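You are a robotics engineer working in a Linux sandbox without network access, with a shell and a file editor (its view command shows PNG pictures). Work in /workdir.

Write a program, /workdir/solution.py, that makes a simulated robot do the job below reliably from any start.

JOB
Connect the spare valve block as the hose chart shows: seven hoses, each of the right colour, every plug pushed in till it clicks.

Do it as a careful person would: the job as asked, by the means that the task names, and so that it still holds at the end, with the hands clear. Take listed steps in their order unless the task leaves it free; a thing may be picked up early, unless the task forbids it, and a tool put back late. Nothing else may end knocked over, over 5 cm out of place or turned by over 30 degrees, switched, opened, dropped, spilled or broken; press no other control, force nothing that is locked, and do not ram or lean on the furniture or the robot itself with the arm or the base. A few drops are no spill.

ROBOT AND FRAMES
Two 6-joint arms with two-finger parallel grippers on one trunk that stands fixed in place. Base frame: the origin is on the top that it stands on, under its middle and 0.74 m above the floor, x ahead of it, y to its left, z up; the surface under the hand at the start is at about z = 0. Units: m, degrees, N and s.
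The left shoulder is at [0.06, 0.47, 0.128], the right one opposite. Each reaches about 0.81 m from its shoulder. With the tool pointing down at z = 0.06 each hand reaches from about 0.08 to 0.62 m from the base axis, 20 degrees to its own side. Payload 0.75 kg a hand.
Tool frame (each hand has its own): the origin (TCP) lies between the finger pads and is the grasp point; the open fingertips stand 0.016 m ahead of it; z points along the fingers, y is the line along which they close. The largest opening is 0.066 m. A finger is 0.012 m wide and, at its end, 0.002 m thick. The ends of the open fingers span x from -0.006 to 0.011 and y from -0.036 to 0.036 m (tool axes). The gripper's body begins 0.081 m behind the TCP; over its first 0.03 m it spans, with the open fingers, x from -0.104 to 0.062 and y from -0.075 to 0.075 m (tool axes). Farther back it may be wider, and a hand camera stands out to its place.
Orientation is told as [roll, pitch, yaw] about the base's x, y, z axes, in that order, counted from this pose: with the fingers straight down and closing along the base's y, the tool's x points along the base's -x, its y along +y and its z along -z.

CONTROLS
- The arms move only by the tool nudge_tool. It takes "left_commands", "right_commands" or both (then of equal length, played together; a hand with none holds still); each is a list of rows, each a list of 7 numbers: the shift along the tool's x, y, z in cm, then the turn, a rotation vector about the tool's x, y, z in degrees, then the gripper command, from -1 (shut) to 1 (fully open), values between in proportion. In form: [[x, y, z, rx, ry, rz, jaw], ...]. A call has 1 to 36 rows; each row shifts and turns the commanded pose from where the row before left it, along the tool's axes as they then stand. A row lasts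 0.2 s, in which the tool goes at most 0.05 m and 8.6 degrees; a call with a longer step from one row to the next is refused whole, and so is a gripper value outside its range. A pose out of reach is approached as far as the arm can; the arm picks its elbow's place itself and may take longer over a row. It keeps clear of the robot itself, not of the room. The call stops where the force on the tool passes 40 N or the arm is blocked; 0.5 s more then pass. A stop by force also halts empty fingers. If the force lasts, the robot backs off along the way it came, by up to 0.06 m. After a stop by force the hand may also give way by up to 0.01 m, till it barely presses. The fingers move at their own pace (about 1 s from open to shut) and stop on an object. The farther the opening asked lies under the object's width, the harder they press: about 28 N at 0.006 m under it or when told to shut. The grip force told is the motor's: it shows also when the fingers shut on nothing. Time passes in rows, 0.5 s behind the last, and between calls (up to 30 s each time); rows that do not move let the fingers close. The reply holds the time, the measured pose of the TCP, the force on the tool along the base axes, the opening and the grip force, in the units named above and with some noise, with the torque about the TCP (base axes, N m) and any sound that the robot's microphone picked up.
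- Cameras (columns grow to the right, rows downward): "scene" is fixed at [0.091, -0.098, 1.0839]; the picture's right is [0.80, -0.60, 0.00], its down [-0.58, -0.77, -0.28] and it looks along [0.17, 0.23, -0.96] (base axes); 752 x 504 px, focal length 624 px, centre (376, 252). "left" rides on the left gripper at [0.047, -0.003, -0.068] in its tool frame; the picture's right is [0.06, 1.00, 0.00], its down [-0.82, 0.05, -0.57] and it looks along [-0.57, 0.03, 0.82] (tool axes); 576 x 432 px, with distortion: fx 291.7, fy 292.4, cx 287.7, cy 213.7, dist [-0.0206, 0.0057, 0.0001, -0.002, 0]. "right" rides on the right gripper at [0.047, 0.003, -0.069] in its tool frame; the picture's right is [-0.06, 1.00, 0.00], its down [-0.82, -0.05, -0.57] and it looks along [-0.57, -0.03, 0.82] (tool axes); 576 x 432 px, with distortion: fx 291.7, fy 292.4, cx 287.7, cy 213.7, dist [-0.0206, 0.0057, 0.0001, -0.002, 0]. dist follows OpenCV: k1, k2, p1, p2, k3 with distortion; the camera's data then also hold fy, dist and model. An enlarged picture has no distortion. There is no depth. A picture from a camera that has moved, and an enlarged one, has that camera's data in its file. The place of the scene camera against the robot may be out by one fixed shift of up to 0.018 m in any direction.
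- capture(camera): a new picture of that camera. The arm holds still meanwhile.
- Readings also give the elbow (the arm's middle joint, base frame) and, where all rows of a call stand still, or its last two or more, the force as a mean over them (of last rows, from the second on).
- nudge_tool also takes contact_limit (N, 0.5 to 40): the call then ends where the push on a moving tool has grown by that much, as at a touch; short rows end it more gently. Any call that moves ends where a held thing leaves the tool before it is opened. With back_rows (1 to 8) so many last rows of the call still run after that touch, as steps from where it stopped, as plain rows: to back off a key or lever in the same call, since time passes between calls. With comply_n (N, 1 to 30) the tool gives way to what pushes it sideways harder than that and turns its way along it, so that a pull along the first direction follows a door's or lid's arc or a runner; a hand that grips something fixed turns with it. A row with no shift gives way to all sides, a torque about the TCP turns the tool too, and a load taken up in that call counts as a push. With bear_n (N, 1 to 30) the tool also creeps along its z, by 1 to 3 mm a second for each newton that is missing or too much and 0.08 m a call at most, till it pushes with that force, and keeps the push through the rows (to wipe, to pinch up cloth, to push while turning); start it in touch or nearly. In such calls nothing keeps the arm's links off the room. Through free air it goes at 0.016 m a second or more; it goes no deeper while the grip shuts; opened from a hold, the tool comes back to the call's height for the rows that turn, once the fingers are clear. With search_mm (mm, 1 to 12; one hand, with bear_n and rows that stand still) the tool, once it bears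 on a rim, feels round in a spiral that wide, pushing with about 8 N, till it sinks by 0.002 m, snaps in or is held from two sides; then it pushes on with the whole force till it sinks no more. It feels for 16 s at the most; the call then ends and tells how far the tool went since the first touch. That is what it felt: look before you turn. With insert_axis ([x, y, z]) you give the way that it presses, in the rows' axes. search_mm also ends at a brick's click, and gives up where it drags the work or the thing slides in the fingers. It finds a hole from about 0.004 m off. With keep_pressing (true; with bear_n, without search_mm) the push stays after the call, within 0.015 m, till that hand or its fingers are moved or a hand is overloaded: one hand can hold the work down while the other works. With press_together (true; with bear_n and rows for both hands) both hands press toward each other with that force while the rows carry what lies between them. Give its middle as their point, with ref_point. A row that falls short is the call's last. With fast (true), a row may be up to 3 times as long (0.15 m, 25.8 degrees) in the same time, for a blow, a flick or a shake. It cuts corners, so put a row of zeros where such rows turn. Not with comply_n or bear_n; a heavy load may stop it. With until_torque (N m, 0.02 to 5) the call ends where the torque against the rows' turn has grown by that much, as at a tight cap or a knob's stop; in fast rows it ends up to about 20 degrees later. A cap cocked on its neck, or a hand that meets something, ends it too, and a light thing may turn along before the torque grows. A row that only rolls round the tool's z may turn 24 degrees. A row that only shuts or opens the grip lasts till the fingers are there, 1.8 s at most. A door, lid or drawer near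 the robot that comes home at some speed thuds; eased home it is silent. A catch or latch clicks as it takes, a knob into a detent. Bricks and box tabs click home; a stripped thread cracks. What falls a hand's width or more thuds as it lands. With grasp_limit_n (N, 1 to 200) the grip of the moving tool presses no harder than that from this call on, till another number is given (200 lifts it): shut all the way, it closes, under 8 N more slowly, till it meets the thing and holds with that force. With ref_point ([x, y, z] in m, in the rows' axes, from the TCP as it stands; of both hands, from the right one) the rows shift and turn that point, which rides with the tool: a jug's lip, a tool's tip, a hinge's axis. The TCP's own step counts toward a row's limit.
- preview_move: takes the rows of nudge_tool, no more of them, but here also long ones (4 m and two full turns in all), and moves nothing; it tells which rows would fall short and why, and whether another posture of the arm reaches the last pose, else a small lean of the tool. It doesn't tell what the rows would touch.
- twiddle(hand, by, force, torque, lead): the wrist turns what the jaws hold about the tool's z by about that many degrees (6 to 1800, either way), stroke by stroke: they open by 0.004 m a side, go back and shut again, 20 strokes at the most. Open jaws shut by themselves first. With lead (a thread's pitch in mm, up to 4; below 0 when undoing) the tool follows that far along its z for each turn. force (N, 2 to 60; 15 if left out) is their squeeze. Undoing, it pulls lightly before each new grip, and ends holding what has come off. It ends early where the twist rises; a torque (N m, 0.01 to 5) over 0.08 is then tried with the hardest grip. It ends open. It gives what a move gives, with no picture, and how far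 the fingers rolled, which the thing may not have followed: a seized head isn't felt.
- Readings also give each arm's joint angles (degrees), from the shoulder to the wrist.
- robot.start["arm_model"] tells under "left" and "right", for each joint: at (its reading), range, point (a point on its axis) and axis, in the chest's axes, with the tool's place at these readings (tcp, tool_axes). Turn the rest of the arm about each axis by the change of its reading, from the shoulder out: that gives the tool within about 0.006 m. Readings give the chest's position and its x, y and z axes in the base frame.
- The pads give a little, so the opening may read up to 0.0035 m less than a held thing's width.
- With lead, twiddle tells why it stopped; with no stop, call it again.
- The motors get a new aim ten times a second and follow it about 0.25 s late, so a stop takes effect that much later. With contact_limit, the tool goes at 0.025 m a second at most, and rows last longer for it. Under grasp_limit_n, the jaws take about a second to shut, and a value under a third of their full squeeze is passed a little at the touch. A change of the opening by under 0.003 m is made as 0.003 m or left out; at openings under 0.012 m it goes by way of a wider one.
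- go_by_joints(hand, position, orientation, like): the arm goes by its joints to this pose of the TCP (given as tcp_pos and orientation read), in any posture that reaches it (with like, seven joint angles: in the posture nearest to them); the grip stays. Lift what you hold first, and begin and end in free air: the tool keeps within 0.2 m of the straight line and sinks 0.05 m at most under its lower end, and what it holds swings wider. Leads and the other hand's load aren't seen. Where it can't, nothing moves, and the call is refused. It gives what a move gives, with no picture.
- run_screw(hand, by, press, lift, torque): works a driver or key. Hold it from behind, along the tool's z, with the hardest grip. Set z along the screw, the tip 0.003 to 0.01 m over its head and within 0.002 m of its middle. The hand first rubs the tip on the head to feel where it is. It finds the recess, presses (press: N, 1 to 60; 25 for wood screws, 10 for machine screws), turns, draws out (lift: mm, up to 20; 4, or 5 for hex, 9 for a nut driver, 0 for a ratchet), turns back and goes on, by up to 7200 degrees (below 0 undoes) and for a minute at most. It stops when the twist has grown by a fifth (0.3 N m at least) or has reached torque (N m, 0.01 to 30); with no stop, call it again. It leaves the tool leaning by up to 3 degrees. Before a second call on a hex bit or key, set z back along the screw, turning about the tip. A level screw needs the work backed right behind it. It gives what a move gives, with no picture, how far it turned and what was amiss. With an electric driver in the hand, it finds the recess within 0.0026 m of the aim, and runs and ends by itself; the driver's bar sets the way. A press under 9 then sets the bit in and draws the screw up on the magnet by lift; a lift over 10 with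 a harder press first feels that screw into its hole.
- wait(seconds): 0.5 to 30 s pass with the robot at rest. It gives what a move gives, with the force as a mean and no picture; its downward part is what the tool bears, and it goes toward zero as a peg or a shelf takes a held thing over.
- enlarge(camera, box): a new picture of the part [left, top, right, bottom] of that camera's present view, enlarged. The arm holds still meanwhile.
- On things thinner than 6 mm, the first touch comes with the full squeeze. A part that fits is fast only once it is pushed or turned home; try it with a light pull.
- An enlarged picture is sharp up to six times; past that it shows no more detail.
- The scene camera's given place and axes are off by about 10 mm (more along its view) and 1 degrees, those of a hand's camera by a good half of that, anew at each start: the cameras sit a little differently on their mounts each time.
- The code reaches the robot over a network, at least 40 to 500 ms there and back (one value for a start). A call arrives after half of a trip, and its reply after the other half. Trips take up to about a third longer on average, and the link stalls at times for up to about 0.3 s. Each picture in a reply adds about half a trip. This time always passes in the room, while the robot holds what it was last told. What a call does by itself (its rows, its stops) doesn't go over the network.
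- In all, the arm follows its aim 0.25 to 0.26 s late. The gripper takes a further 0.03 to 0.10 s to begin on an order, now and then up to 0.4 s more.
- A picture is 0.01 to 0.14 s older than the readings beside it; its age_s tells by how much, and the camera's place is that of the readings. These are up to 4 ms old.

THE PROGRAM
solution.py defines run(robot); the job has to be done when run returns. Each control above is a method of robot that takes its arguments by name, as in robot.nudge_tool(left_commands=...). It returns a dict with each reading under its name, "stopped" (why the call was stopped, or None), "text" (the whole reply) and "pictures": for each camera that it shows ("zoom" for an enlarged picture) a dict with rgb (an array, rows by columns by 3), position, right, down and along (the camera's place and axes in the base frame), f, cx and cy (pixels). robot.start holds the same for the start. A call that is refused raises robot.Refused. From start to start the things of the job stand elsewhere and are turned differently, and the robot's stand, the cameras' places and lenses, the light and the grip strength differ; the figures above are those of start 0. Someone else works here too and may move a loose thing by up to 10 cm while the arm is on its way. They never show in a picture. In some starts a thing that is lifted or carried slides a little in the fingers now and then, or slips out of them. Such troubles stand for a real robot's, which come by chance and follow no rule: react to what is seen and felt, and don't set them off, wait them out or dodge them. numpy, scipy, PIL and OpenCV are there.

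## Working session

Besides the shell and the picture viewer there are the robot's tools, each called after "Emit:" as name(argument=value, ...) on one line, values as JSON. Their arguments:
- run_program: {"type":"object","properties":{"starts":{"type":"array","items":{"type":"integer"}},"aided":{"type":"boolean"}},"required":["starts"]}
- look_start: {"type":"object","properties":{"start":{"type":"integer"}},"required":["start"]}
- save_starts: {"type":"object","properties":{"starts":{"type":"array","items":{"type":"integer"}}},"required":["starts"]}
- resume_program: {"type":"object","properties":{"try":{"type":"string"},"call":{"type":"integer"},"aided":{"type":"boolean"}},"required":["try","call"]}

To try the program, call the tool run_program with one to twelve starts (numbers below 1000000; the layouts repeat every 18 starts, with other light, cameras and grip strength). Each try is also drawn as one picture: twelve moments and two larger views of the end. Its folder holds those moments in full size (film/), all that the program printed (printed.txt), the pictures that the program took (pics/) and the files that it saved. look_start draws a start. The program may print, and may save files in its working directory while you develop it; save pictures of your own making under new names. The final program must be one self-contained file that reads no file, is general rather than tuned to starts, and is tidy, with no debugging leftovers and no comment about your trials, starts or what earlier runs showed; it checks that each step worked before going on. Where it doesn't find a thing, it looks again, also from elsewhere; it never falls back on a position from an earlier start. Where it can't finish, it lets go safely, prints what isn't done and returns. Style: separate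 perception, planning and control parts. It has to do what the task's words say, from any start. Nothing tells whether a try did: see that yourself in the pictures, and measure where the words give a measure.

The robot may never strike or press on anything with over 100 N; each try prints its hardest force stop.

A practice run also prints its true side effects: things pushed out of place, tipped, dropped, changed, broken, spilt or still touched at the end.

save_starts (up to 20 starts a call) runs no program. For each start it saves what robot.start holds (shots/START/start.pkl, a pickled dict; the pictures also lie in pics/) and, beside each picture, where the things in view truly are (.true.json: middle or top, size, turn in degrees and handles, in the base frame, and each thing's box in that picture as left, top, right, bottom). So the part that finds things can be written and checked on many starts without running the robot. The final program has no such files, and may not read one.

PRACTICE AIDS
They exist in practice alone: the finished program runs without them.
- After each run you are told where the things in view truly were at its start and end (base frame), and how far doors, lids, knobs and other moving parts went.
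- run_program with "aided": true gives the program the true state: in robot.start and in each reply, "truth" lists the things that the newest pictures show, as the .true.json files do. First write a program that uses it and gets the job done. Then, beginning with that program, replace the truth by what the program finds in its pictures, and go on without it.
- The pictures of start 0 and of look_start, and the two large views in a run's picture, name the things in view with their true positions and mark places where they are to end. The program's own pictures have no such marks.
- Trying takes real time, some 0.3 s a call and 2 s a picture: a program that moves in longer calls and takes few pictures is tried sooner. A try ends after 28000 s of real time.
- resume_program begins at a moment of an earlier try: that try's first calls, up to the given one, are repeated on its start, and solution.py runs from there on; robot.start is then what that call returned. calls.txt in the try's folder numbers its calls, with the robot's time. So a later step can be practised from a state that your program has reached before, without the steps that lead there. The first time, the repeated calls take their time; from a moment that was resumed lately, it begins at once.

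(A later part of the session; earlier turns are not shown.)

```bash
cd /workdir && cat src/e_fit.py src/g_chart.py src/k_plan.py src/m_kin.py
```

```text
# ----------------------------------------------------------------------------
# Perception: a plug's exact pose, from its edges in a close picture
# ----------------------------------------------------------------------------

HEX_HALF, HEX_FLAT, CHAMFER = 0.01136, 0.007, 0.00093
STEM_TIP, STEM_RADIUS = 0.02486, 0.00293
COLLAR_END, COLLAR_RADIUS = -0.0165, 0.00573
HOSE_RADIUS = 0.0029
RING_INNER, RING_OUTER = 0.0055, 0.009
EDGE_BINS = 12
OUTLINE_SCALE = 0.986  # blurred edges show a plug slightly smaller, and so farther off, than it is
LYING_SPREAD = np.r_[0.003, 0.003, 0.002, np.radians([5, 5, 7])]
RAISED_SPREAD = np.r_[0.003, 0.002, 0.003, np.radians([10, 14, 7])]
HELD_SPREAD = np.r_[0.004, 0.0012, 0.003, np.radians([5, 9, 3])]
PORT_SPREAD = np.r_[0.004, 0.0015, 0.0015, np.radians([15, 4, 4])]
GOOD_FIT = 0.19
FINE_STEP = np.array([4e-5] * 3 + [2e-3] * 3)


def round_x(x, radius, angles):
    return np.stack(np.broadcast_arrays(x, radius * np.cos(angles), radius * np.sin(angles)), -1)


def inside_plug(points):
    x, radius = points[..., 0], np.hypot(points[..., 1], points[..., 2])
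    flats = np.abs(points @ round_x(0.0, 1.0, np.radians([0, 60, 120])).T).max(-1)
    body = flats < HEX_FLAT - np.maximum(0, abs(x) - HEX_HALF + CHAMFER)
    stem = (x < STEM_TIP) & (radius < STEM_RADIUS - np.maximum(0, x - STEM_TIP + CHAMFER))
    rear = radius < np.where(x > COLLAR_END, COLLAR_RADIUS, HOSE_RADIUS)
    return np.where(x > HEX_HALF, stem, np.where(x > -HEX_HALF, body, rear))


def plug_edges(eye):
    """Points and tangents of the edges and outlines that show from a place in the plug's frame."""
    def hexagon(x, flat):
        return round_x(x, flat / np.cos(np.pi / 6), np.radians(np.arange(30, 391, 60)))
    rims = [hexagon(side * (HEX_HALF - cut), HEX_FLAT - CHAMFER + cut) for cut in (CHAMFER, 0) for side in (-1, 1)]
    lines = [np.linspace(rims[0][k], rims[1][k], 7) for k in range(6)]
    lines += [np.linspace(rim[k], rim[k + 1], 4) for rim in rims[:2] for k in range(6)]
    lines += [np.linspace(rim[k], rim[k + 1], 3) for rim in rims[2:] for k in range(6)]
    lines.append(round_x(COLLAR_END, COLLAR_RADIUS, np.linspace(0, 2 * np.pi, 25)))
    toward, distance = np.arctan2(eye[2], eye[1]), max(np.hypot(eye[1], eye[2]), 0.01)
    for start, end, radius in ((HEX_HALF, STEM_TIP - CHAMFER, STEM_RADIUS), (COLLAR_END, -HEX_HALF, COLLAR_RADIUS),
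                               (COLLAR_END - 0.008, COLLAR_END, HOSE_RADIUS)):
        lines += [round_x(np.linspace(start, end, 5), radius, toward + side * np.arccos(radius / distance)) for side in (-1, 1)]
    cut = CHAMFER if STEM_TIP - eye[0] > distance else 0.0
    lines.append(round_x(STEM_TIP - cut, STEM_RADIUS - CHAMFER + cut, toward + np.linspace(-1.5, 1.5, 9)))
    points = np.vstack([(line[1:] + line[:-1]) / 2 for line in lines])
    tangents = np.vstack([line[1:] - line[:-1] for line in lines])
    rays = (eye - points) / np.linalg.norm(eye - points, axis=1)[:, None]
    shown = ~inside_plug(points[:, None] * [1, 1.03, 1.03] + rays[:, None] * np.arange(0.001, 0.04, 0.001)[:, None]).any(1)
    return points[shown], tangents[shown]


class EdgeMap:
    """Edge strength by direction around a point, resampled to a fixed number of cells to the millimetre."""

    STEP, HALF = 0.00016, 0.036

    def __init__(self, view, centre):
        along = unit(centre)
        right = unit(np.cross([0, 1, 0], along))
        self.axes, self.distance = np.array([right, np.cross(along, right), along]), np.linalg.norm(centre)
        grid = plane_grid(centre, *self.axes[:2], self.HALF, self.HALF, self.STEP)
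        logs = cv2.GaussianBlur(log_colour(view.sample(grid)[0]), (0, 0), 1.3)
        dx, dy = (cv2.Sobel(logs, cv2.CV_32F, *order, scale=0.125) for order in ((1, 0), (0, 1)))
        xx, xy, yy = (dx * dx).mean(-1), (dx * dy).mean(-1), (dy * dy).mean(-1)
        angle, strength = 0.5 * np.arctan2(2 * xy, xx - yy), np.sqrt(xx + yy)
        floor = 3 * np.median(strength) + 0.004
        strength /= floor + cv2.dilate(strength, disc(3))
        self.maps = [strength ** 2 * np.abs(np.cos(angle - np.pi * k / EDGE_BINS)) ** 12 for k in range(EDGE_BINS)]

    def blurred(self, sigma):
        return np.array([cv2.GaussianBlur(m, (0, 0), sigma / self.STEP) for m in self.maps])

    def cells(self, points):
        points = points @ self.axes.T
        return (points[..., :2] / points[..., 2:] * self.distance + self.HALF) / self.STEP


def fit_plug(view, guess, spread, sunk=0.0):
    """The pose in the camera of a plug near the guess, its stem so far in a port, and how well it matches (0 to 1)."""
    edges = EdgeMap(view, guess[:3, 3])
    coarse, *finer = [edges.blurred(sigma) for sigma in (0.0005, 0.0003, 0.00017, 0.0001)]
    random = np.random.default_rng(0)

    def placed(sixes, roll):
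        rotation = Rotation.from_rotvec(sixes[..., 3:] * [0, 1, 1]) * Rotation.from_rotvec((sixes[..., 3:4] + roll) * [1, 0, 0])
        return guess[:3, :3] @ rotation.as_matrix(), apply(guess, sixes[..., :3])

    def rate(sixes, roll, maps):
        rotation, centre = placed(sixes.mean(0), roll)
        points, tangents = plug_edges(-centre @ rotation)
        points, tangents = (part[points[:, 0] <= STEM_TIP - sunk] for part in (points, tangents))
        run = edges.cells((points + tangents) @ rotation.T + centre) - edges.cells(points @ rotation.T + centre)
        bins = np.rint(np.arctan2(run[:, 0], -run[:, 1]) / np.pi * EDGE_BINS).astype(int) % EDGE_BINS
        rotations, centres = placed(sixes, roll)
        cells = edges.cells(points @ rotations.transpose(0, 2, 1) + centres[:, None])
        cells = np.clip(np.rint(cells).astype(int), 0, maps.shape[1] - 1)
        return maps[bins, cells[..., 1], cells[..., 0]].mean(1) * np.exp(-0.01 * ((sixes / spread) ** 2).sum(1))

    def refine(mean, covariance, roll, maps, rounds):
        for _ in range(rounds):
            sixes = random.multivariate_normal(mean, covariance, 400)
            scores = rate(sixes, roll, maps)
            elite = sixes[np.argsort(-scores)[:40]]
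            mean, covariance = elite.mean(0), 1.5 * np.cov(elite.T) + np.diag(FINE_STEP ** 2)
        return scores.max(), mean, covariance, roll
    seeds = []
    for roll in np.radians([0.0, 30.0]):
        sixes = random.normal(size=(12000, 6)) * spread
        scores = rate(sixes, roll, coarse)
        for _ in range(4):
            seed = sixes[np.argmax(scores)]
            seeds.append(refine(seed, np.diag((spread / 3) ** 2), roll, finer[0], 4))
            scores[np.linalg.norm((sixes - seed) / spread, axis=1) < 1.2] = 0
    for maps, keep in zip(finer[1:], (3, 1)):
        seeds = [refine(*seed[1:], maps, 5) for seed in sorted(seeds, key=lambda s: -s[0])[:keep]]
    score, mean, _, roll = seeds[0]
    rotation, centre = placed(mean, roll)
    return pose(centre * OUTLINE_SCALE, rotation), float(score)


def fit_loose_plug(view, flat):
    """The frame of a plug that seemed to lie flat on the table, though it may be raised along the line of sight."""
    ray = view.camera[:3, 3] - flat[:3, 3]
    best, quality = fit_plug(view, inverse(view.camera) @ flat, LYING_SPREAD)
    for height in (0.008, 0.018, 0.028, 0.04):
        raised = fit_plug(view, inverse(view.camera) @ pose(ray * height / ray[2]) @ flat, RAISED_SPREAD)
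        if raised[1] > max(quality + 0.03, GOOD_FIT):
            best, quality = raised
    frame = unrolled(view.camera @ best)
    return frame if quality > GOOD_FIT and frame[2, 3] > PLUG_HEIGHT + 0.005 else flat


def fit_ring(view, mouth):
    """A port's frame in the camera, moved to where the upper arc of its blue ring is seen; None if it isn't."""
    blue, step = cv2.GaussianBlur(view.rgb[..., 2] - view.rgb[..., 0], (0, 0), 1.0), 0.00025
    patch = view.sample(apply(mouth, plane_grid(0, np.eye(3)[1], UP, 0.018, 0.018, step)), blue)[0]
    _, y, z = np.moveaxis(plane_grid(0, np.eye(3)[1], UP, 0.011, 0.011, step), -1, 0)
    radius = np.hypot(y, z)
    band = ((radius > RING_INNER) & (radius < RING_OUTER)).astype(np.float32)
    found = peak(np.nan_to_num(cv2.matchTemplate(patch, band, cv2.TM_CCOEFF_NORMED,
                                                 mask=((z > -0.002) & (radius < 0.011)).astype(np.float32))))
    if found is None or found[1] < 0.6:
        return None
    shift = np.r_[0.0, found[0] * step - 0.007]
    angles, offsets = np.radians(np.arange(-15, 196, 7.5)), np.arange(-0.001, 0.00101, 0.00004)
    profiles, seen = view.sample(apply(mouth, shift + round_x(0.0, RING_OUTER + offsets, angles[:, None])), blue)
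    fall = np.maximum(-np.gradient(profiles, axis=1), 1e-6) ** 3
    rim = apply(mouth, shift + round_x(0.0, RING_OUTER + fall @ offsets / fall.sum(1), angles))[seen.all(1)]
    eye, rays = inverse(mouth)[:3, 3], rim @ mouth[:3, :3]

    def misfit(centre):
        hits = eye + rays * ((centre[0] - eye[0]) / rays[:, :1])
        return np.r_[(np.linalg.norm(hits - centre, axis=1) - RING_OUTER) / 0.00008, centre[0] / 0.001]
    return mouth @ pose(least_squares(misfit, shift, loss="soft_l1", x_scale=0.001).x)


def port_is_empty(view, mouth):
    """Whether the port with this frame in the camera shows the whole of its blue ring."""
    mouth = fit_ring(view, mouth)
    if mouth is None:
        return False
    radii, angles = np.array([[0.8], [1.2]]) * RING_OUTER, np.radians(np.arange(0, 360, 15))
    (ring, face), seen = view.sample(apply(mouth, round_x(0.0, radii, angles)), blueness(view.rgb))
    return bool(seen.all() and ring.min() > (ring[3:10].mean() + face[3:10].mean()) / 2)
# ----------------------------------------------------------------------------
# Perception: the hose chart
# Its measures are in letter spacings: the letters stand in a level row, the numbers in a row below them.
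# ----------------------------------------------------------------------------

LINE_TOP, LINE_BOTTOM = 0.47, 1.54


def yellow_labels(view):
    """Rays through the middles of the yellow patches that lie on light paper."""
    smooth = cv2.GaussianBlur(view.rgb, (0, 0), 0.7)
    yellow = cv2.morphologyEx(yellowness(smooth) - np.maximum(redness(smooth), 0), cv2.MORPH_CLOSE, disc(2))
    light, centres = lightness(smooth), []
    for level in np.arange(0.3, 1.05, 0.1):
        for contour in cv2.findContours((yellow > level).astype(np.uint8), cv2.RETR_LIST, cv2.CHAIN_APPROX_NONE)[0]:
            moments = cv2.moments(cv2.convexHull(contour))
            area, is_hole = moments["m00"], cv2.contourArea(contour, oriented=True) > 0
            if is_hole or not 50 < area < 4000 or cv2.contourArea(contour) < 0.5 * area:
                continue
            centre = np.array([moments["m10"], moments["m01"]]) / area
            around = np.rint(centre + 1.35 * (contour[:, 0] - centre)).astype(int)
            if view.shows(around).all() and all(np.linalg.norm(c - centre) > 0.9 * np.sqrt(area) for c in centres):
                inner, outer = (np.median(light[p[:, 1], p[:, 0]]) for p in (contour[:, 0], around))
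                if outer > inner:
                    centres.append(centre)
    return view.rays(np.reshape(centres, (-1, 2)))


def letter_row(view):
    """Where the chart's first letter is in the camera and the step to the next, a step being of length one."""
    rays, best = yellow_labels(view), (1.5, None)
    for first, last in itertools.permutations(rays, 2):
        span = last - first
        along, aside = ((rays - first) @ axis / (span @ span) for axis in (span, np.cross([0, 0, 1], span)))
        row = np.flatnonzero((abs(aside) < 0.015) & (abs(along - 0.5) < 0.501))
        if len(row) != len(LETTERS):
            continue
        row = rays[row[np.argsort(along[row])]]
        equations = np.vstack([np.kron([1, k], np.cross(ray, np.eye(3))) for k, ray in enumerate(row)])
        origin, step = np.linalg.svd(equations)[2][-1].reshape(2, 3)
        origin, step = np.array([origin, step]) * np.sign(origin[2]) / np.linalg.norm(step)
        error = np.abs(view.pixels(origin + np.arange(len(row))[:, None] * step) - view.pixels(row)).max()
        if error < best[0] and (view.camera[:3, :3] @ step)[1] < -0.8:
            best = (error, (origin, step))
    return best[1]


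def chart_inks(view, origin, step, lean):
    """For each number, letter and colour: how much of the straight line between the two is drawn in that colour."""
    up = view.camera[2, :3] - view.camera[2, :3] @ step * step
    down = turn(step * np.radians(-lean)) @ -unit(up)
    sheet, seen = view.sample(plane_grid(origin + 3 * step + down, step, down, 3.2, 0.6, 0.02))
    logs = log_colour(sheet) - np.median(log_colour(sheet), axis=(0, 1))
    blue, red = ramp(logs[..., 2] - logs[..., 0], 0.15, 0.4), ramp(logs[..., 0] - logs[..., 1], 0.15, 0.4)
    inks = np.dstack([blue, ramp(logs.mean(-1), -0.3, -0.7) * (1 - blue) * (1 - red), red]) * seen.all()
    letter, number, part = np.meshgrid(range(7), range(7), np.linspace(0, 1, 40))
    columns = np.rint((letter + (number - letter) * part + 0.2) / 0.02).astype(int)
    rows = np.rint((LINE_TOP + (LINE_BOTTOM - LINE_TOP) * part - 0.4) / 0.02).astype(int)
    return inks[rows, columns].mean(2)


def read_chart(view):
    """{lower port: (upper port, colour)} as the chart's lines show it; None unless all seven are plain to see."""
    row = letter_row(view)
    if row is None:
        return None
    readings = []
    for lean in range(10, 45):
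        inks = chart_inks(view, *row, lean)
        lines = linear_sum_assignment(inks.max(-1), maximize=True)
        drawn = (*lines, inks[lines].argmax(1))
        weakest, total = inks[drawn].min(), inks[drawn].sum()
        inks[drawn] = 0
        readings.append((total, weakest - inks.max(), drawn))
    _, margin, drawn = max(readings, key=lambda reading: reading[0])
    return {NUMBERS[n]: (LETTERS[l], COLOURS[c]) for n, l, c in zip(*drawn)} if margin > 0.2 else None
# ----------------------------------------------------------------------------
# Planning
# ----------------------------------------------------------------------------

LEANS = (22.0, 14.0, 30.0)
HANG_HEIGHT, HANG_REACH = 0.26, 0.12
POST_RADIUS, POST_ROOM = 0.05, 0.13
DRAG_LENGTH = 0.06
GRIPPER_POINTS = np.vstack([
    box_corners((-0.002, 0.007), (-0.015, 0.015), [0.016]),
    box_corners((-0.014, 0.014), (-0.03, 0.03), [-0.025]),
    box_corners((-0.03, 0.03), np.linspace(-0.075, 0.075, 5), (-0.078, -0.11)),
    box_corners((0.035, 0.062), (-0.025, 0.0, 0.025), (-0.068, -0.11)),
    box_corners((-0.06, -0.12), (-0.03, 0.0, 0.03), (-0.1, -0.145))])


def grip_pose(lean):
    """The tool in the frame of the plug that it holds: fingers on the hexagon's rear half, just off the table."""
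    height = 0.005 * np.cos(np.radians(lean)) + 0.0074 * np.sin(np.radians(lean)) - 0.0066
    return pose([-0.004, 0.0, height], euler(0, -lean, 0) @ TOOL_DOWN) @ pose([0, 0, -0.011])


def viewing_pose(plug):
    return pose(0.11 * UP) @ plug @ grip_pose(0.0)


def clearance(tool, block):
    """The gripper's distance from the block, the boards behind it and the robot's post."""
    points = apply(tool, GRIPPER_POINTS)
    local = apply(inverse(block), points)
    gaps = [np.linalg.norm(local - np.clip(local, part.min(0), part.max(0)), axis=1) for part in BLOCK_PARTS]
    gaps.append(np.maximum(0.115 - local[:, 0], local[:, 2] - 0.24))
    gaps.append(np.hypot(points[:, 0], points[:, 1]) - np.where(points[:, 2] < 0.1, POST_RADIUS, 0.03))
    return float(np.min(gaps))


def tail_places(block, ports, sign):
    """Where the loose ends of hoses plugged into these ports are to lie: fanned out, clear of the post."""
    places, last = {}, None
    for port in sorted(ports, key=lambda name: PORTS[name][1] * sign):
        root = apply(block, PORTS[port] - [HEX_HALF, 0, 0])
        for angle in np.arange(5.0, 60.0):
            place = root + (PLUG_TO_PLUG - 0.01) * direction(180 - angle * sign)
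            clear = np.hypot(*place[:2]) > POST_ROOM and place[1] * sign > 0.04
            if clear and (last is None or (place[1] - last[1]) * sign > 0.045):
                break
        places[port] = last = place * [1, 1, 0]
    return places


def laying_route(start, mouth, tail, arm):
    """Plug poses that lift a hose till it hangs, turn it about its loose end, set that down and draw it toward a port."""
    forward = unit((mouth[:3, 3] - tail) * [1, 1, 0])
    first, last = arm.unwound(start), heading(forward)
    ground, back = start[:3, 3] * [1, 1, 0], -direction(first)
    top = ground + back * (0.14 if back[0] < 0 and ground[0] > mouth[0, 3] else 0.03) + HANG_HEIGHT * UP
    end = np.minimum(top + HANG_REACH * back, [mouth[0, 3] - 0.05, np.inf, 0.0])
    route = [level(ground + (top - ground) * [0.2, 0.2, 0.45], first), level(top, first)]
    for part in np.linspace(0, 1, 5):
        yaw = first + (last - first) * part
        route.append(level(end + (tail - end) * part + HANG_REACH * direction(yaw) + HANG_HEIGHT * UP, yaw))
    return route + [level(tail + 0.125 * forward + 0.21 * UP, last), level(tail + 0.2 * forward + 0.12 * UP, last)]


def rising_route(mouth):
    """Plug poses from the table up to a place before a lower port."""
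    return [level(apply(mouth, [-0.11, 0, 0]) * [1, 1, 0] + height * UP, 0.0) for height in (0.012, 0.05)]


def looping_route(start, root, mouth, arm):
    """Plug poses that bring a hose's loose end up and round to an upper port, with slack all the way."""
    first = arm.unwound(start)
    anchor = apply(root, [-0.03, 0, 0])
    aside = [0, -0.015 * arm.sign, 0]
    turning = np.array([anchor[0] - 0.13, (anchor[1] + start[1, 3]) / 2, anchor[2] + 0.09])
    if abs(first) < 60 or start[0, 3] > turning[0]:
        return [level(np.r_[start[:2, 3], 0.13], first), level(apply(mouth, [-0.1, 0, 0.03]), 0.0)]
    return [level(start[:3, 3] + (anchor - start[:3, 3]) * [0.2, 0.2, 0] + 0.06 * UP, first * 0.92),
            level(turning, first * 0.62), level(apply(mouth, np.add([-0.16, 0, 0.035], aside)), first * 0.33),
            level(apply(mouth, [-0.1, 0, 0.025]), first * 0.08)]


class Drag:
    """A way to free the nearer plug of a hose: take the hose so many steps behind it and draw it into the open."""

    def __init__(self, survey, course, steps, sign):
        course = course if course[0, 0] < course[-1, 0] else course[::-1]
        self.centre = np.r_[course[steps, :2], PLUG_HEIGHT - 0.001]
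        self.frame = level(self.centre, heading(course[steps - 2] - course[steps + 2]))
        plug = self.frame @ pose([np.linalg.norm(course[steps] - course[0]) - COLLAR_END, 0, 0])
        lane = np.array([0.2, survey.block[1, 3] + 0.18 * sign, 0.0])
        self.shift = min((DRAG_LENGTH * direction(angle) for angle in range(0, 360, 30)),
                         key=lambda shift: survey.crowding(pose(shift) @ plug) + 4 * np.linalg.norm(plug[:3, 3] + shift - lane))

    def route(self, start):
        return [pose(shift) @ start for shift in (0.025 * UP, 0.025 * UP + self.shift, 0.003 * UP + self.shift)]


def hose_cost(plug, course, crowding, sign):
    """How unwelcome a free hose's end is: better near, in the open and of the hose that is most in the way."""
    return (1.5 * ramp(crowding, 0.2, 0.7) + 0.8 * ramp(plug.centre[0] - course[-1, 0], -0.1, 0.1)
            + 3.0 * max(0.0, (course[:, 1] * sign).min() - 0.1) + 2.0 * (0.95 - plug.score))


# ----------------------------------------------------------------------------
# Control: one arm
# ----------------------------------------------------------------------------

MOVING_JOINTS = [0, 1, 3, 4, 5, 6]
ELBOW, WRIST = 2, 5
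JOINT_STIFFNESS = np.array([200.0, 250.0, 300.0, 100.0, 250.0, 10.0])
FULL_GAP = 0.066
ROW_SHIFT, ROW_TURN, CALL_ROWS = 0.048, 8.4, 36
WRIST_SHORTFALL = np.radians(40.0)
EASY_REACH = 0.575


def jaw_for(gap):
    return float(np.clip(2 * gap / FULL_GAP - 1, -1, 1))


def finger_corners(gap, side):
    """A convex body that encloses one finger, in the tool's frame."""
    tip = box_corners((-0.003, 0.0085), (-0.001, 0.003), [0.017])
    root = box_corners((-0.025, 0.025), (-0.001, 0.04), [-0.06])
    return (np.vstack([tip, root]) + [0, gap / 2, 0]) * [1, side, 1]


class Chain:
    """Forward and inverse kinematics from the robot's own arm model."""

    def __init__(self, start, side):
        model = start["arm_model"][side]
        chest = pose(start["chest position"], Rotation.from_matrix(np.transpose(start["chest axes"])).as_matrix())
        self.rest = np.radians(model["at"])[MOVING_JOINTS]
        self.limits = np.radians(model["range"])[MOVING_JOINTS]
        self.points = apply(chest, model["point"])[MOVING_JOINTS]
        self.axes = np.array([unit(chest[:3, :3] @ model["axis"][j]) for j in MOVING_JOINTS])
        self.cross = np.array([np.cross(np.eye(3), axis) for axis in self.axes])
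        self.tool = chest @ pose(model["tcp"], Rotation.from_matrix(np.transpose(model["tool_axes"])).as_matrix())

    def frames(self, joints):
        frames = [np.eye(4)]
        for angle, cross, point in zip(joints - self.rest, self.cross, self.points):
            rotation = np.eye(3) + np.sin(angle) * cross + (1 - np.cos(angle)) * cross @ cross
            frames.append(frames[-1] @ pose(point - rotation @ point, rotation))
        return np.array(frames[1:])

    def forward(self, joints):
        return self.frames(joints)[-1] @ self.tool

    def jacobian(self, joints):
        frames = self.frames(joints)
        axes = np.einsum("nij,nj->ni", frames[:, :3, :3], self.axes)
        points = np.einsum("nij,nj->ni", frames[:, :3, :3], self.points) + frames[:, :3, 3]
        return np.vstack([np.cross(axes, (frames[-1] @ self.tool)[:3, 3] - points).T, axes.T])

    def inverse(self, target, joints):
        """The joint angles nearest to the given ones that reach the pose, or None."""
        for _ in range(40):
            error = difference(target, self.forward(joints))
            if np.abs(error).max() < 1e-5:
                return joints
            jacobian = self.jacobian(joints)
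            step = np.linalg.solve(jacobian.T @ jacobian + 1e-5 * np.eye(6), jacobian.T @ error)
            joints = joints + step * min(1.0, 0.4 / np.abs(step).max())
        return None

    def within_reach(self, tool):
        """This pose, drawn level toward the shoulder if the arm would be nearly straight in it."""
        out = apply(tool @ inverse(self.tool), self.points[4]) - self.points[1]
        excess = np.linalg.norm(out[:2]) - np.sqrt(max(EASY_REACH ** 2 - out[2] ** 2, 0.0))
        return pose(-max(excess, 0.0) * unit(out * [1, 1, 0])) @ tool

    def margin(self, joints):
        """How far, in degrees, the nearest joint is from its limit."""
        return np.degrees(np.minimum(joints - self.limits[:, 0], self.limits[:, 1] - joints).min())


def between(start, end, shift, degrees):
    """Evenly spaced poses after the start up to the end, in steps no longer than those given."""
    six = difference(end, start)
    count = max(1, int(np.ceil(max(np.linalg.norm(six[:3]) / shift, np.degrees(np.linalg.norm(six[3:])) / degrees))))
    return [pose(start[:3, 3] + six[:3] * t, turn(six[3:] * t) @ start[:3, :3]) for t in np.arange(1, count + 1) / count]
```

```bash
cd /workdir && cat src/n_arm.py src/p_hand.py
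```

```text
class Setback(Exception):
    """A step has not worked; the hand has to recover and look again."""


class OutOfReach(Setback):
    """A pose that the arm cannot take."""


class Arm:
    """Moves one arm in true coordinates: it allows for joint offsets and for friction in the joints."""

    def __init__(self, robot, side):
        self.robot, self.side = robot, side
        self.sign = 1.0 if side == "left" else -1.0
        self.chain = Chain(robot.start, side)
        self.offsets = np.zeros(6)
        self.mount_error = np.zeros(6)
        self.jaw, self.clicked = 1.0, False
        self.joints = self.chain.rest
        self._read(robot.start)
        self.aim = self.chain.forward(self.joints)
        self.moving = np.zeros(6)
        self.lens = View(robot.start["pictures"][side])
        camera = self.lens.reported
        self.given_mount = pose([0.047, -0.003 * self.sign, -0.0686], self.aim[:3, :3].T @ camera[:3, :3])
        self.camera_bias = camera[:3, 3] - (self.aim @ self.given_mount)[:3, 3]

    def _read(self, reply):
        def own(name):
            return np.array(reply[f"{self.side}_{name}"], float)
        coarse = np.radians(own("joint angles"))[MOVING_JOINTS]
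        read = pose(own("tcp_pos"), euler(*own("orientation")) @ TOOL_DOWN)
        weights = np.array([1e4] * 3 + [1e3] * 3)
        rows = np.vstack([self.chain.jacobian(coarse) * weights[:, None], np.eye(6) * 1e3])
        misfit = np.r_[difference(read, self.chain.forward(coarse)) * weights, np.zeros(6)]
        self.joints = coarse + np.linalg.lstsq(rows, misfit, rcond=None)[0]
        self.force, self.gap = own("force"), float(own("finger_gap"))
        self.clicked |= any(word in str(reply.get("heard", "")) for word in ("snap", "click"))
        self.reply = reply

    @property
    def tool(self):
        return self.chain.forward(self.joints + self.offsets)

    @property
    def mount(self):
        return self.given_mount @ small_pose(self.mount_error)

    @property
    def lost_hold(self):
        return "left the tool" in (self.reply["stopped"] or "")

    @property
    def command(self):
        joints = self.chain.inverse(self.aim, self.joints)
        return self.joints if joints is None else joints

    def _call(self, control, **arguments):
        try:
            return getattr(self.robot, control)(**arguments)
        except self.robot.Refused as refusal:
            raise Setback(f"the robot refused {control}: {refusal}") from refusal

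    def look(self, box=None):
        """A new picture from the hand's camera, with the joint angles and the camera pose that go with it."""
        if box is None:
            view = View(self._call("capture", camera=self.side)["pictures"][self.side])
        else:
            view = View(self._call("enlarge", camera=self.side, box=[int(b) for b in box])["pictures"]["zoom"])
        read = pose(-self.camera_bias) @ view.reported @ inverse(self.given_mount)
        joints = self.chain.inverse(read, self.joints)
        view.joints = self.joints = self.joints if joints is None else joints
        view.camera = self.tool @ self.mount
        for side in (-1, 1):
            view.hide(apply(inverse(self.mount), finger_corners(self.gap, side)))
        return view

    def zoom(self, point, radius):
        """An enlarged picture of what lies within this radius of a point."""
        seen = apply(inverse(self.tool @ self.mount), point)
        half = max(self.lens.size[1] / 12, radius / seen[2] * self.lens.focal[0]) * self.lens.size / self.lens.size[1]
        half = np.minimum(half, self.lens.size / 2)
        middle = np.clip(self.lens.pixels(seen), half, self.lens.size - half)
        return self.look(np.r_[middle - half, middle + half])

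    def unwound(self, frame):
        """A frame's heading, counted within the wrist's turn; at the gap in that turn, from the side the wrist is on."""
        side = self.sign * (np.degrees(self.offsets[WRIST]) + 20.0 * (self.joints[WRIST] / np.pi) ** 3)
        middle = heading(frame[:3, 3] - self.chain.points[0]) + side
        return middle + wrap(heading(frame[:3, 1]) - 90 - middle)

    def sweep(self, start, end, shift, degrees):
        """Poses along a straight line that turn about the vertical the way the wrist allows."""
        first, last = self.unwound(start), self.unwound(end)
        tilts = [euler(0, 0, -yaw) @ frame[:3, :3] for yaw, frame in ((first, start), (last, end))]
        tilt, way = turn_vector(tilts[1] @ tilts[0].T), end[:3, 3] - start[:3, 3]
        count = np.ceil(max(np.linalg.norm(way) / shift, np.hypot(last - first, np.degrees(np.linalg.norm(tilt))) / degrees, 1))
        return [pose(start[:3, 3] + way * t, euler(0, 0, first + (last - first) * t) @ turn(tilt * t) @ tilts[0])
                for t in np.arange(1, count + 1) / count]

    def solve(self, waypoints, shift=0.03, degrees=6.0):
        """Joint readings along straight lines through the waypoints, the wrist turning as far as it can."""
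        joints, least = self.joints + self.offsets, min(2.0, self.chain.margin(self.joints) - 0.3)
        here, path, stop = self.tool, [], self.chain.limits[WRIST] + np.radians([3.0, -3.0])
        for waypoint in waypoints:
            for here in self.sweep(here, waypoint, shift, degrees):
                joints = self.chain.inverse(here, joints)
                if joints is not None:
                    path.append(joints - self.offsets)
                    path[-1][WRIST] = np.clip(path[-1][WRIST], *stop)
                if joints is None or self.chain.margin(path[-1]) < least or abs(joints - path[-1])[WRIST] > WRIST_SHORTFALL:
                    raise OutOfReach(f"the {self.side} arm cannot reach {here[:3, 3].round(3)}")
        return path

    def lag(self, joints, moving):
        """How far each joint's command has to lead it so that it moves in the given sense."""
        reach = np.linalg.norm((self.chain.forward(joints)[:3, 3] - self.chain.points[0])[:2])
        forward = np.array([0.12, 0.75, 0.35, 0.35, 0.3, 0.15])
        backward = np.array([0.12, max(0.3, 3.7 * reach - 0.55), 0.4, 0.05, 0.35, 0.15])
        return np.radians(np.where(moving > 0, forward, backward) * moving)

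    def send(self, aims, still=0):
        """Run through commanded poses, in as few calls as they fit. Returns why it stopped, or None."""
        poses = [self.aim]
        for target in list(aims) + [aims[-1] if aims else self.aim] * still:
            poses += between(poses[-1], target, ROW_SHIFT, ROW_TURN)
        for first in range(0, len(poses) - 1, CALL_ROWS):
            part = poses[first:first + CALL_ROWS + 1]
            rows = [[*(step[:3, 3] * 100).tolist(), *np.degrees(turn_vector(step[:3, :3])).tolist(), self.jaw]
                    for step in (inverse(before) @ after for before, after in zip(part, part[1:]))]
            self._read(self._call("nudge_tool", **{f"{self.side}_commands": rows}))
            self.aim = part[-1]
            if self.reply["stopped"]:
                self.aim, self.moving = self.chain.forward(self.joints), np.zeros(6)
                return self.reply["stopped"]
        return None

    def follow(self, path, still=0):
        """Run along a path of joint readings, leading each joint by its friction."""
        aims, last = [], self.joints
        for joints in path:
            self.moving = np.where(np.abs(joints - last) > np.radians(0.1), np.sign(joints - last), self.moving)
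            aims.append(self.chain.forward(joints + self.lag(joints, self.moving)))
            last = joints
        return self.send(aims, still)

    def go(self, *waypoints, still=0, shift=0.04, degrees=7.5):
        """Move along straight lines through the waypoints, then hold still for so many rows."""
        stopped = self.follow(self.solve(waypoints, shift, degrees), still)
        if stopped:
            raise Setback(stopped)

    def creep(self, targets):
        """Pass through nearby poses one call at a time, making up for what the joints fell short; as `send`."""
        for target in targets:
            step = self.solve([target])[-1] - self.joints
            lead = self.command - self.joints
            sense = np.where(np.abs(step) > np.radians(0.03), np.sign(step), 0.0)
            needed = 0.8 * self.lag(self.joints, sense)
            lead = np.where(sense * (needed - lead) > 0, needed, lead)
            lead = np.clip(lead, 1.6 * self.lag(self.joints, -np.ones(6)), 1.6 * self.lag(self.joints, np.ones(6)))
            self.moving = np.where(sense != 0, sense, self.moving)
            stopped = self.send([self.chain.forward(self.joints + step + lead)], still=1)
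            if stopped:
                return stopped
        return None

    def press(self, line, point, newtons, advance):
        """Push along a frame's x by so much more, drawing a point of the tool toward that line."""
        tool = self.tool
        jacobian = self.chain.jacobian(self.joints + self.offsets)
        jacobian[:3] += np.cross(jacobian[3:].T, tool[:3, :3] @ point).T
        error = -apply(inverse(line) @ tool, point)
        force = line[:3, :3] @ np.r_[newtons, np.clip(error[1:] * 1000, -2, 2)]
        step = jacobian[:3].T @ force / JOINT_STIFFNESS + np.linalg.solve(jacobian, np.r_[line[:3, 0] * advance, 0, 0, 0])
        return self.send([self.chain.forward(self.command + step)], still=1)

    def relax(self):
        self.send([self.chain.forward(self.joints)], still=1)
        self.moving = np.zeros(6)

    def grip(self, gap):
        self.jaw = jaw_for(gap)
        self.send([], still=1)


class Calibration:
    """Fits an arm's joint offsets, its camera's mount and the block's place to its views of the block."""

    SPREAD = np.r_[1e-4, np.radians([0.7, 1.0, 2.5, 2.5, 2.5]), [0.007] * 3, np.radians([0.7] * 3), 0.1, 0.1, 0.001, 0.3]

    def __init__(self, arm):
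        self.arm, self.sightings = arm, []
        self.values, self.first, self.block = np.zeros(16), None, None

    def _block(self, values):
        return pose(self.first + values[12:15], turn(UP * values[15]))

    def _misfit(self, scaled):
        values, arm = scaled * self.SPREAD, self.arm
        mount, block = arm.given_mount @ small_pose(values[6:12]), self._block(values)
        weights = np.array([1 / 0.0006] * 3 + [1 / np.radians(0.25)] * 3)
        errors = [difference(arm.chain.forward(joints + values[:6]) @ mount @ seen, block) * weights
                  for joints, seen in self.sightings]
        return np.concatenate([e / (1 + e @ e / 60) ** 0.25 for e in errors] + [scaled])

    def add(self, view):
        """Take this view into the fit, if it shows enough of the block."""
        guess = inverse(view.camera) @ self.block if self.sightings else None
        found = find_block(view, guess) or (self.sightings and track_block(view, guess))
        if not found or len(found[1]) < (10 if self.sightings else 13):
            return
        if not self.sightings:
            self.first = np.r_[(view.camera @ found[0])[:2, 3], LOWER_ROW_HEIGHT]
        self.sightings.append((view.joints, found[0]))
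        self.values = least_squares(self._misfit, self.values / self.SPREAD, max_nfev=15).x * self.SPREAD
        self.arm.offsets, self.arm.mount_error = self.values[:6], self.values[6:12]
        self.block = self._block(self.values)
# ----------------------------------------------------------------------------
# Control: what one hand does with a plug
# ----------------------------------------------------------------------------

TRAVEL_HEIGHT = 0.17
PICK_GAP, NARROW_GAP, RELEASE_GAP, HOSE_GAP = 0.027, 0.0215, 0.026, 0.0068
PLUG_WIDTHS, HOSE_WIDTHS = (0.0125, 0.0175), (0.002, 0.0085)
STARTED_DEPTH, HOME_DEPTH, FULL_DEPTH = 0.0035, 0.0127, 0.0135
PUSH_POSE = pose([-0.015, 0, -0.003]) @ grip_pose(18.0)
SHOVES = (20.0, 26.0, 32.0, 32.0)

# Tool position, roll, pitch and yaw for the left hand: in the base frame for the search, else in the block's.
SEARCH_VIEWS = (([0.24, 0.10, 0.16], 0, -50, -22), ([0.22, 0.03, 0.14], 0, -45, 0), ([0.22, -0.02, 0.14], -10, -30, 0),
                ([0.2, 0.15, 0.2], 0, -35, -35), ([0.2, 0.08, 0.2], 0, -60, -10), ([0.2, 0.2, 0.2], 0, -55, 0))
BLOCK_VIEWS = (([-0.14, 0.15, 0.09], 0, -20, -40), ([-0.11, 0.06, 0.14], 0, -8, 0), ([-0.09, 0.03, 0.08], -20, -35, 0),
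               ([-0.12, 0.05, 0.06], 10, -40, 20), ([-0.14, 0.04, 0.1], 0, -45, -5))
CHART_VIEWS = (([-0.07, 0.08, 0.26], 0, -57, -12), ([-0.11, 0.02, 0.27], 0, -57, 0), ([-0.1, 0.17, 0.25], 0, -60, -25))


def camera_pose(position, roll, pitch, yaw, sign):
    """A tool pose given for the left hand, mirrored for the right one."""
    return pose(np.multiply(position, [1, sign, 1]), euler(roll * sign, pitch, yaw * sign) @ TOOL_DOWN)


def at_depth(mouth, depth):
    """The frame of a plug whose tip is so deep in a port."""
    return mouth @ pose([depth - STEM_TIP, 0, 0])


def depth_in(mouth, plug):
    return apply(inverse(mouth) @ plug, [STEM_TIP, 0, 0])[0]


class FellOut(Setback):
    """A plug that had been started in a port is no longer in it."""


class Hand(Arm):
    def __init__(self, robot, side):
        super().__init__(robot, side)
        self.block = None
        self.held = None

    @property
    def holding(self):
        return self.held is not None and self.gap > HOSE_WIDTHS[0]

    @property
    def holding_plug(self):
        return self.holding and self.gap > HOSE_WIDTHS[1]

    def overhead(self, tool):
        return self.chain.within_reach(pose(max(0.0, TRAVEL_HEIGHT - tool[2, 3]) * UP) @ tool)

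    def travel(self, target, still=2):
        """Go to a pose by way of a height that clears the block, through the middle of the arm's range if need be."""
        up, over = self.overhead(self.tool), self.overhead(target)
        try:
            self.go(up, over, target, still=still)
        except OutOfReach:
            self.go(up, camera_pose([0.28, 0.25, 0.22], 0, 0, -60, self.sign), over, target, still=still)

    def park(self):
        self.travel(camera_pose([0.2, 0.42, 0.3], 0, 0, -20, self.sign), still=0)

    def calibrate(self):
        """Find the block, then learn the arm's errors from several views of it."""
        calibration = Calibration(self)
        for position, *angles in SEARCH_VIEWS:
            target = camera_pose(position, *angles, self.sign)
            if not calibration.sightings and np.isfinite(self.ease(target)):
                self.go(target, still=2)
                calibration.add(self.look())
        if not calibration.sightings:
            raise Setback("the valve block was not found")
        for position, *angles in BLOCK_VIEWS:
            targets = (calibration.block @ camera_pose(np.add(position, [0, aside, 0]), *angles, self.sign)
                       for aside in np.arange(0, 0.11, 0.02))
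            target = next((target for target in targets if self.ease(target) > 0), None)
            if target is not None and len(calibration.sightings) < 5:
                self.go(target, still=2)
                calibration.add(self.look())
        if len(calibration.sightings) < 3:
            raise Setback("too few views of the valve block")
        self.block = calibration.block

    def ease(self, *waypoints):
        """Degrees by which the elbow stays more bent than 40 at the last waypoint; very low if out of reach."""
        try:
            return np.degrees(self.solve(waypoints, 0.06, 20.0)[-1][ELBOW]) - 40.0
        except OutOfReach:
            return -np.inf

    def mouth(self, port):
        return self.block @ pose(PORTS[port])

    def survey(self, survey, place, aside):
        """Add a view of the strip of table whose outer edge lies this far to the hand's side of the block's middle."""
        self.jaw = 1.0
        aside += self.block[1, 3] * self.sign - 0.045
        self.travel(self.chain.within_reach(camera_pose([place, aside, 0.25], 0, 0, -90, self.sign)))
        survey.add(self.look())

    def chart_views(self):
        for position, *angles in CHART_VIEWS:
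            target = self.block @ camera_pose(position, *angles, self.sign)
            if self.ease(target) > -20:
                self.travel(target)
                yield self.look()

    def sight(self, plug, filled):
        """Look at a plug again from above, as it may be moved or raised. Returns its frame and how crowded it lies."""
        self.travel(self.chain.within_reach(viewing_pose(plug.frame)))
        near = Survey(self.block, filled)
        near.add(self.look(), 0.2)
        offsets = [np.linalg.norm(p.centre - plug.centre) + 0.0004 * abs(wrap(p.yaw - plug.yaw))
                   if p.colour == plug.colour and p.score > 0.6 else np.inf for p in near.plugs]
        if min(offsets, default=np.inf) > 0.03:
            raise Setback("the plug is no longer where it was seen")
        plug = near.plugs[int(np.argmin(offsets))]
        return fit_loose_plug(self.zoom(plug.centre, 0.04), plug.frame), near.crowding(plug.frame)

    def locate(self, frame, lean):
        """Look at a plug from just above the grip. Returns its exact frame."""
        self.jaw = jaw_for(PICK_GAP)
        self.go(pose(0.045 * UP) @ frame @ grip_pose(lean), still=2)
        view = self.zoom(frame[:3, 3], 0.035)
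        fitted, quality = fit_plug(view, inverse(view.camera) @ frame, LYING_SPREAD)
        if quality < GOOD_FIT:
            raise Setback("the plug's outline was not found")
        frame = unrolled(view.camera @ fitted)
        if frame[2, 3] < PLUG_HEIGHT + 0.003:
            return level(np.r_[frame[:2, 3], max(frame[2, 3], PLUG_HEIGHT)], heading(frame[:3, 0]))
        return frame

    def pick(self, frame, lean, narrow=False, widths=PLUG_WIDTHS):
        """Lower the fingers on both sides of a plug or hose, and close them on it."""
        target = frame @ grip_pose(lean)
        self.jaw = jaw_for(NARROW_GAP if narrow else PICK_GAP)
        self.go(pose(0.025 * UP) @ target, still=3, shift=0.01)
        stopped = self.creep([pose(height * UP) @ target for height in (0.017, 0.012, 0.004, 0.0005, 0.0005)])
        if stopped or np.linalg.norm(difference(self.tool, target)[:3]) > 0.006:
            raise Setback("the fingers did not get down to the table")
        self.grip(0.0)
        self.send([], still=1)
        if not widths[0] < self.gap < widths[1]:
            raise Setback(f"the fingers closed to an unexpected {self.gap * 1000:.1f} mm")
        self.held = inverse(grip_pose(lean))

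    def along(self, route, held):
        """The tool poses that take a plug, held in this way, along a route as nearly as the arm can."""
        return [self.chain.within_reach(frame @ inverse(held)) for frame in route]

    def carry(self, *tools, still=0, shift=0.03):
        self.go(*tools, still=still, shift=shift)
        if not self.holding_plug:
            raise Setback("the plug has left the fingers")

    def examine(self, mouth, guess, spread):
        """A close picture of a plug at a port. Returns the port's frame and the plug's as they are seen."""
        view = self.zoom(apply(guess, [0.012, 0, 0]), 0.033)
        port = inverse(view.camera) @ unrolled(mouth)
        if self.held is None and port_is_empty(view, port):
            raise FellOut("the plug is not in the port")
        fitted, quality = fit_plug(view, inverse(view.camera) @ guess, spread, max(0.0, depth_in(mouth, guess)))
        if quality < GOOD_FIT:
            raise Setback("the plug's outline was not found at the port")
        ring = fit_ring(view, port)
        if ring is not None:
            mouth = pose((view.camera @ ring)[:3, 3], mouth[:3, :3])
        return mouth, unrolled(view.camera @ fitted, guess[:3, 2])

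    def rolled(self, mouth):
        """A port's frame with the least roll about its axis that leaves the arm bent enough to push."""
        mouths = [mouth @ level([0, 0, 0], 0, -roll * self.sign) for roll in range(0, 26, 5)]
        eases = [self.ease(m @ pose([-0.06, 0, 0.06]) @ inverse(self.held), m @ inverse(self.held)) for m in mouths]
        return mouths[np.argmax(np.minimum(eases, 8.0))]

    def start_plug(self, mouth):
        """Line the held plug up with a port and slide its stem in. Returns the port's frame and the depth."""
        self.clicked = False
        for height in (0.0, 0.0007, -0.0007, 0.0):
            self.carry(at_depth(mouth, -0.035) @ inverse(self.held), shift=0.015)
            for _ in range(3):
                self.carry(at_depth(mouth, -0.018) @ inverse(self.held), still=2, shift=0.012)
                before = self.held
                mouth, _ = self.check_hold(mouth)
                if np.linalg.norm(difference(self.held, before)[3:]) < np.radians(8):
                    break
            self.slide_in(mouth @ pose(height * UP))
            if self.clicked:
                return mouth, FULL_DEPTH
            mouth, plug = self.check_hold(mouth)
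            off_axis = np.linalg.norm(apply(inverse(mouth) @ plug, [HEX_HALF, 0, 0])[1:])
            if depth_in(mouth, plug) > STARTED_DEPTH and off_axis < 0.0025:
                return mouth, depth_in(mouth, plug)
        raise Setback("the plug did not enter the port")

    def check_hold(self, mouth):
        """Measure how the plug sits in the fingers. Returns the port's frame and the plug's."""
        if not self.holding_plug:
            raise Setback("the plug has left the fingers")
        mouth, plug = self.examine(mouth, self.tool @ self.held, HELD_SPREAD)
        self.held = inverse(self.tool) @ plug
        return mouth, plug

    def slide_in(self, mouth):
        """Push the stem gently into the port, as far as the seal."""
        stopped = self.creep([at_depth(mouth, d) @ inverse(self.held) for d in (-0.013, -0.009, -0.006, -0.0035, -0.0015)])
        for step in range(0 if stopped else 14):
            stopped = self.press(mouth, apply(self.held, [0.012, 0, 0]), 1.2, 0.001)
            depth = depth_in(mouth, self.tool @ self.held)
            if stopped or depth > 0.0065 or np.linalg.norm(self.force) > 33 or (step > 8 and depth < 0.002):
                break
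        self.relax()

    def return_to(self, mouth):
        """Bring the empty hand back behind a plug that has been started in a port."""
        self.grip(RELEASE_GAP)
        self.travel(at_depth(mouth, -0.002) @ PUSH_POSE)
        self.clicked = False

    def inspect(self, mouth, depth):
        """Let go of a plug that is about so deep in a port and look at it. Returns the port's frame and the plug's."""
        self.held = None
        self.grip(RELEASE_GAP)
        self.go(at_depth(mouth, depth - 0.009) @ PUSH_POSE, still=1, shift=0.01)
        return self.examine(mouth, at_depth(mouth, depth), PORT_SPREAD)

    def push_collar(self, mouth, plug, shove):
        """Take the hose loosely behind a plug's collar and push on the collar, ever harder, till there is a click."""
        collar = apply(plug, [COLLAR_END, 0, 0])
        contact = pose(collar, mouth[:3, :3]) @ pose([-COLLAR_END, 0, 0]) @ PUSH_POSE
        self.creep([pose(-0.005 * mouth[:3, 0]) @ contact])
        self.grip(HOSE_GAP)
        self.creep([pose(-back * mouth[:3, 0]) @ contact for back in (0.002, 0.0)])
        point = apply(inverse(self.tool), collar) * [1, 0, 1]
        for step in range(10):
            blocked = self.press(mouth, point, 3.5, 0.0) and not self.lost_hold
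            if blocked or self.clicked or (step > 1 and np.linalg.norm(self.force) > 26):
                break
        if not blocked and not self.clicked:
            self.press(mouth, point, shove, 0.003)
        self.relax()

    def push_home(self, mouth, depth):
        """Push a started plug in till it clicks, or till it is seen at its full depth after several pushes."""
        for pushes, shove in enumerate(SHOVES):
            if self.clicked:
                return
            mouth, plug = self.inspect(mouth, depth)
            depth = depth_in(mouth, plug)
            if depth > HOME_DEPTH and pushes > 1:
                return
            self.push_collar(mouth, plug, shove)
        if not self.clicked:
            raise Setback("the plug did not click home")

    def confirm(self, mouth):
        """Check that a plug that has clicked is all the way in, and push it on if it is not."""
        for shove in (5.0, SHOVES[0]):
            mouth, plug = self.inspect(mouth, FULL_DEPTH)
            if depth_in(mouth, plug) > HOME_DEPTH:
                return
            self.clicked = False
            self.push_collar(mouth, plug, shove)

    def let_go(self):
        """Open the fingers a little and draw them out of whatever lies around them."""
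        self.held = None
        self.grip(max(RELEASE_GAP, self.gap))
        tool = self.tool
        self.go(pose(-0.025 * unit(tool[:3, 2] * [0, 1, 1])) @ tool, self.chain.within_reach(pose(0.07 * UP) @ tool), shift=0.02)
```

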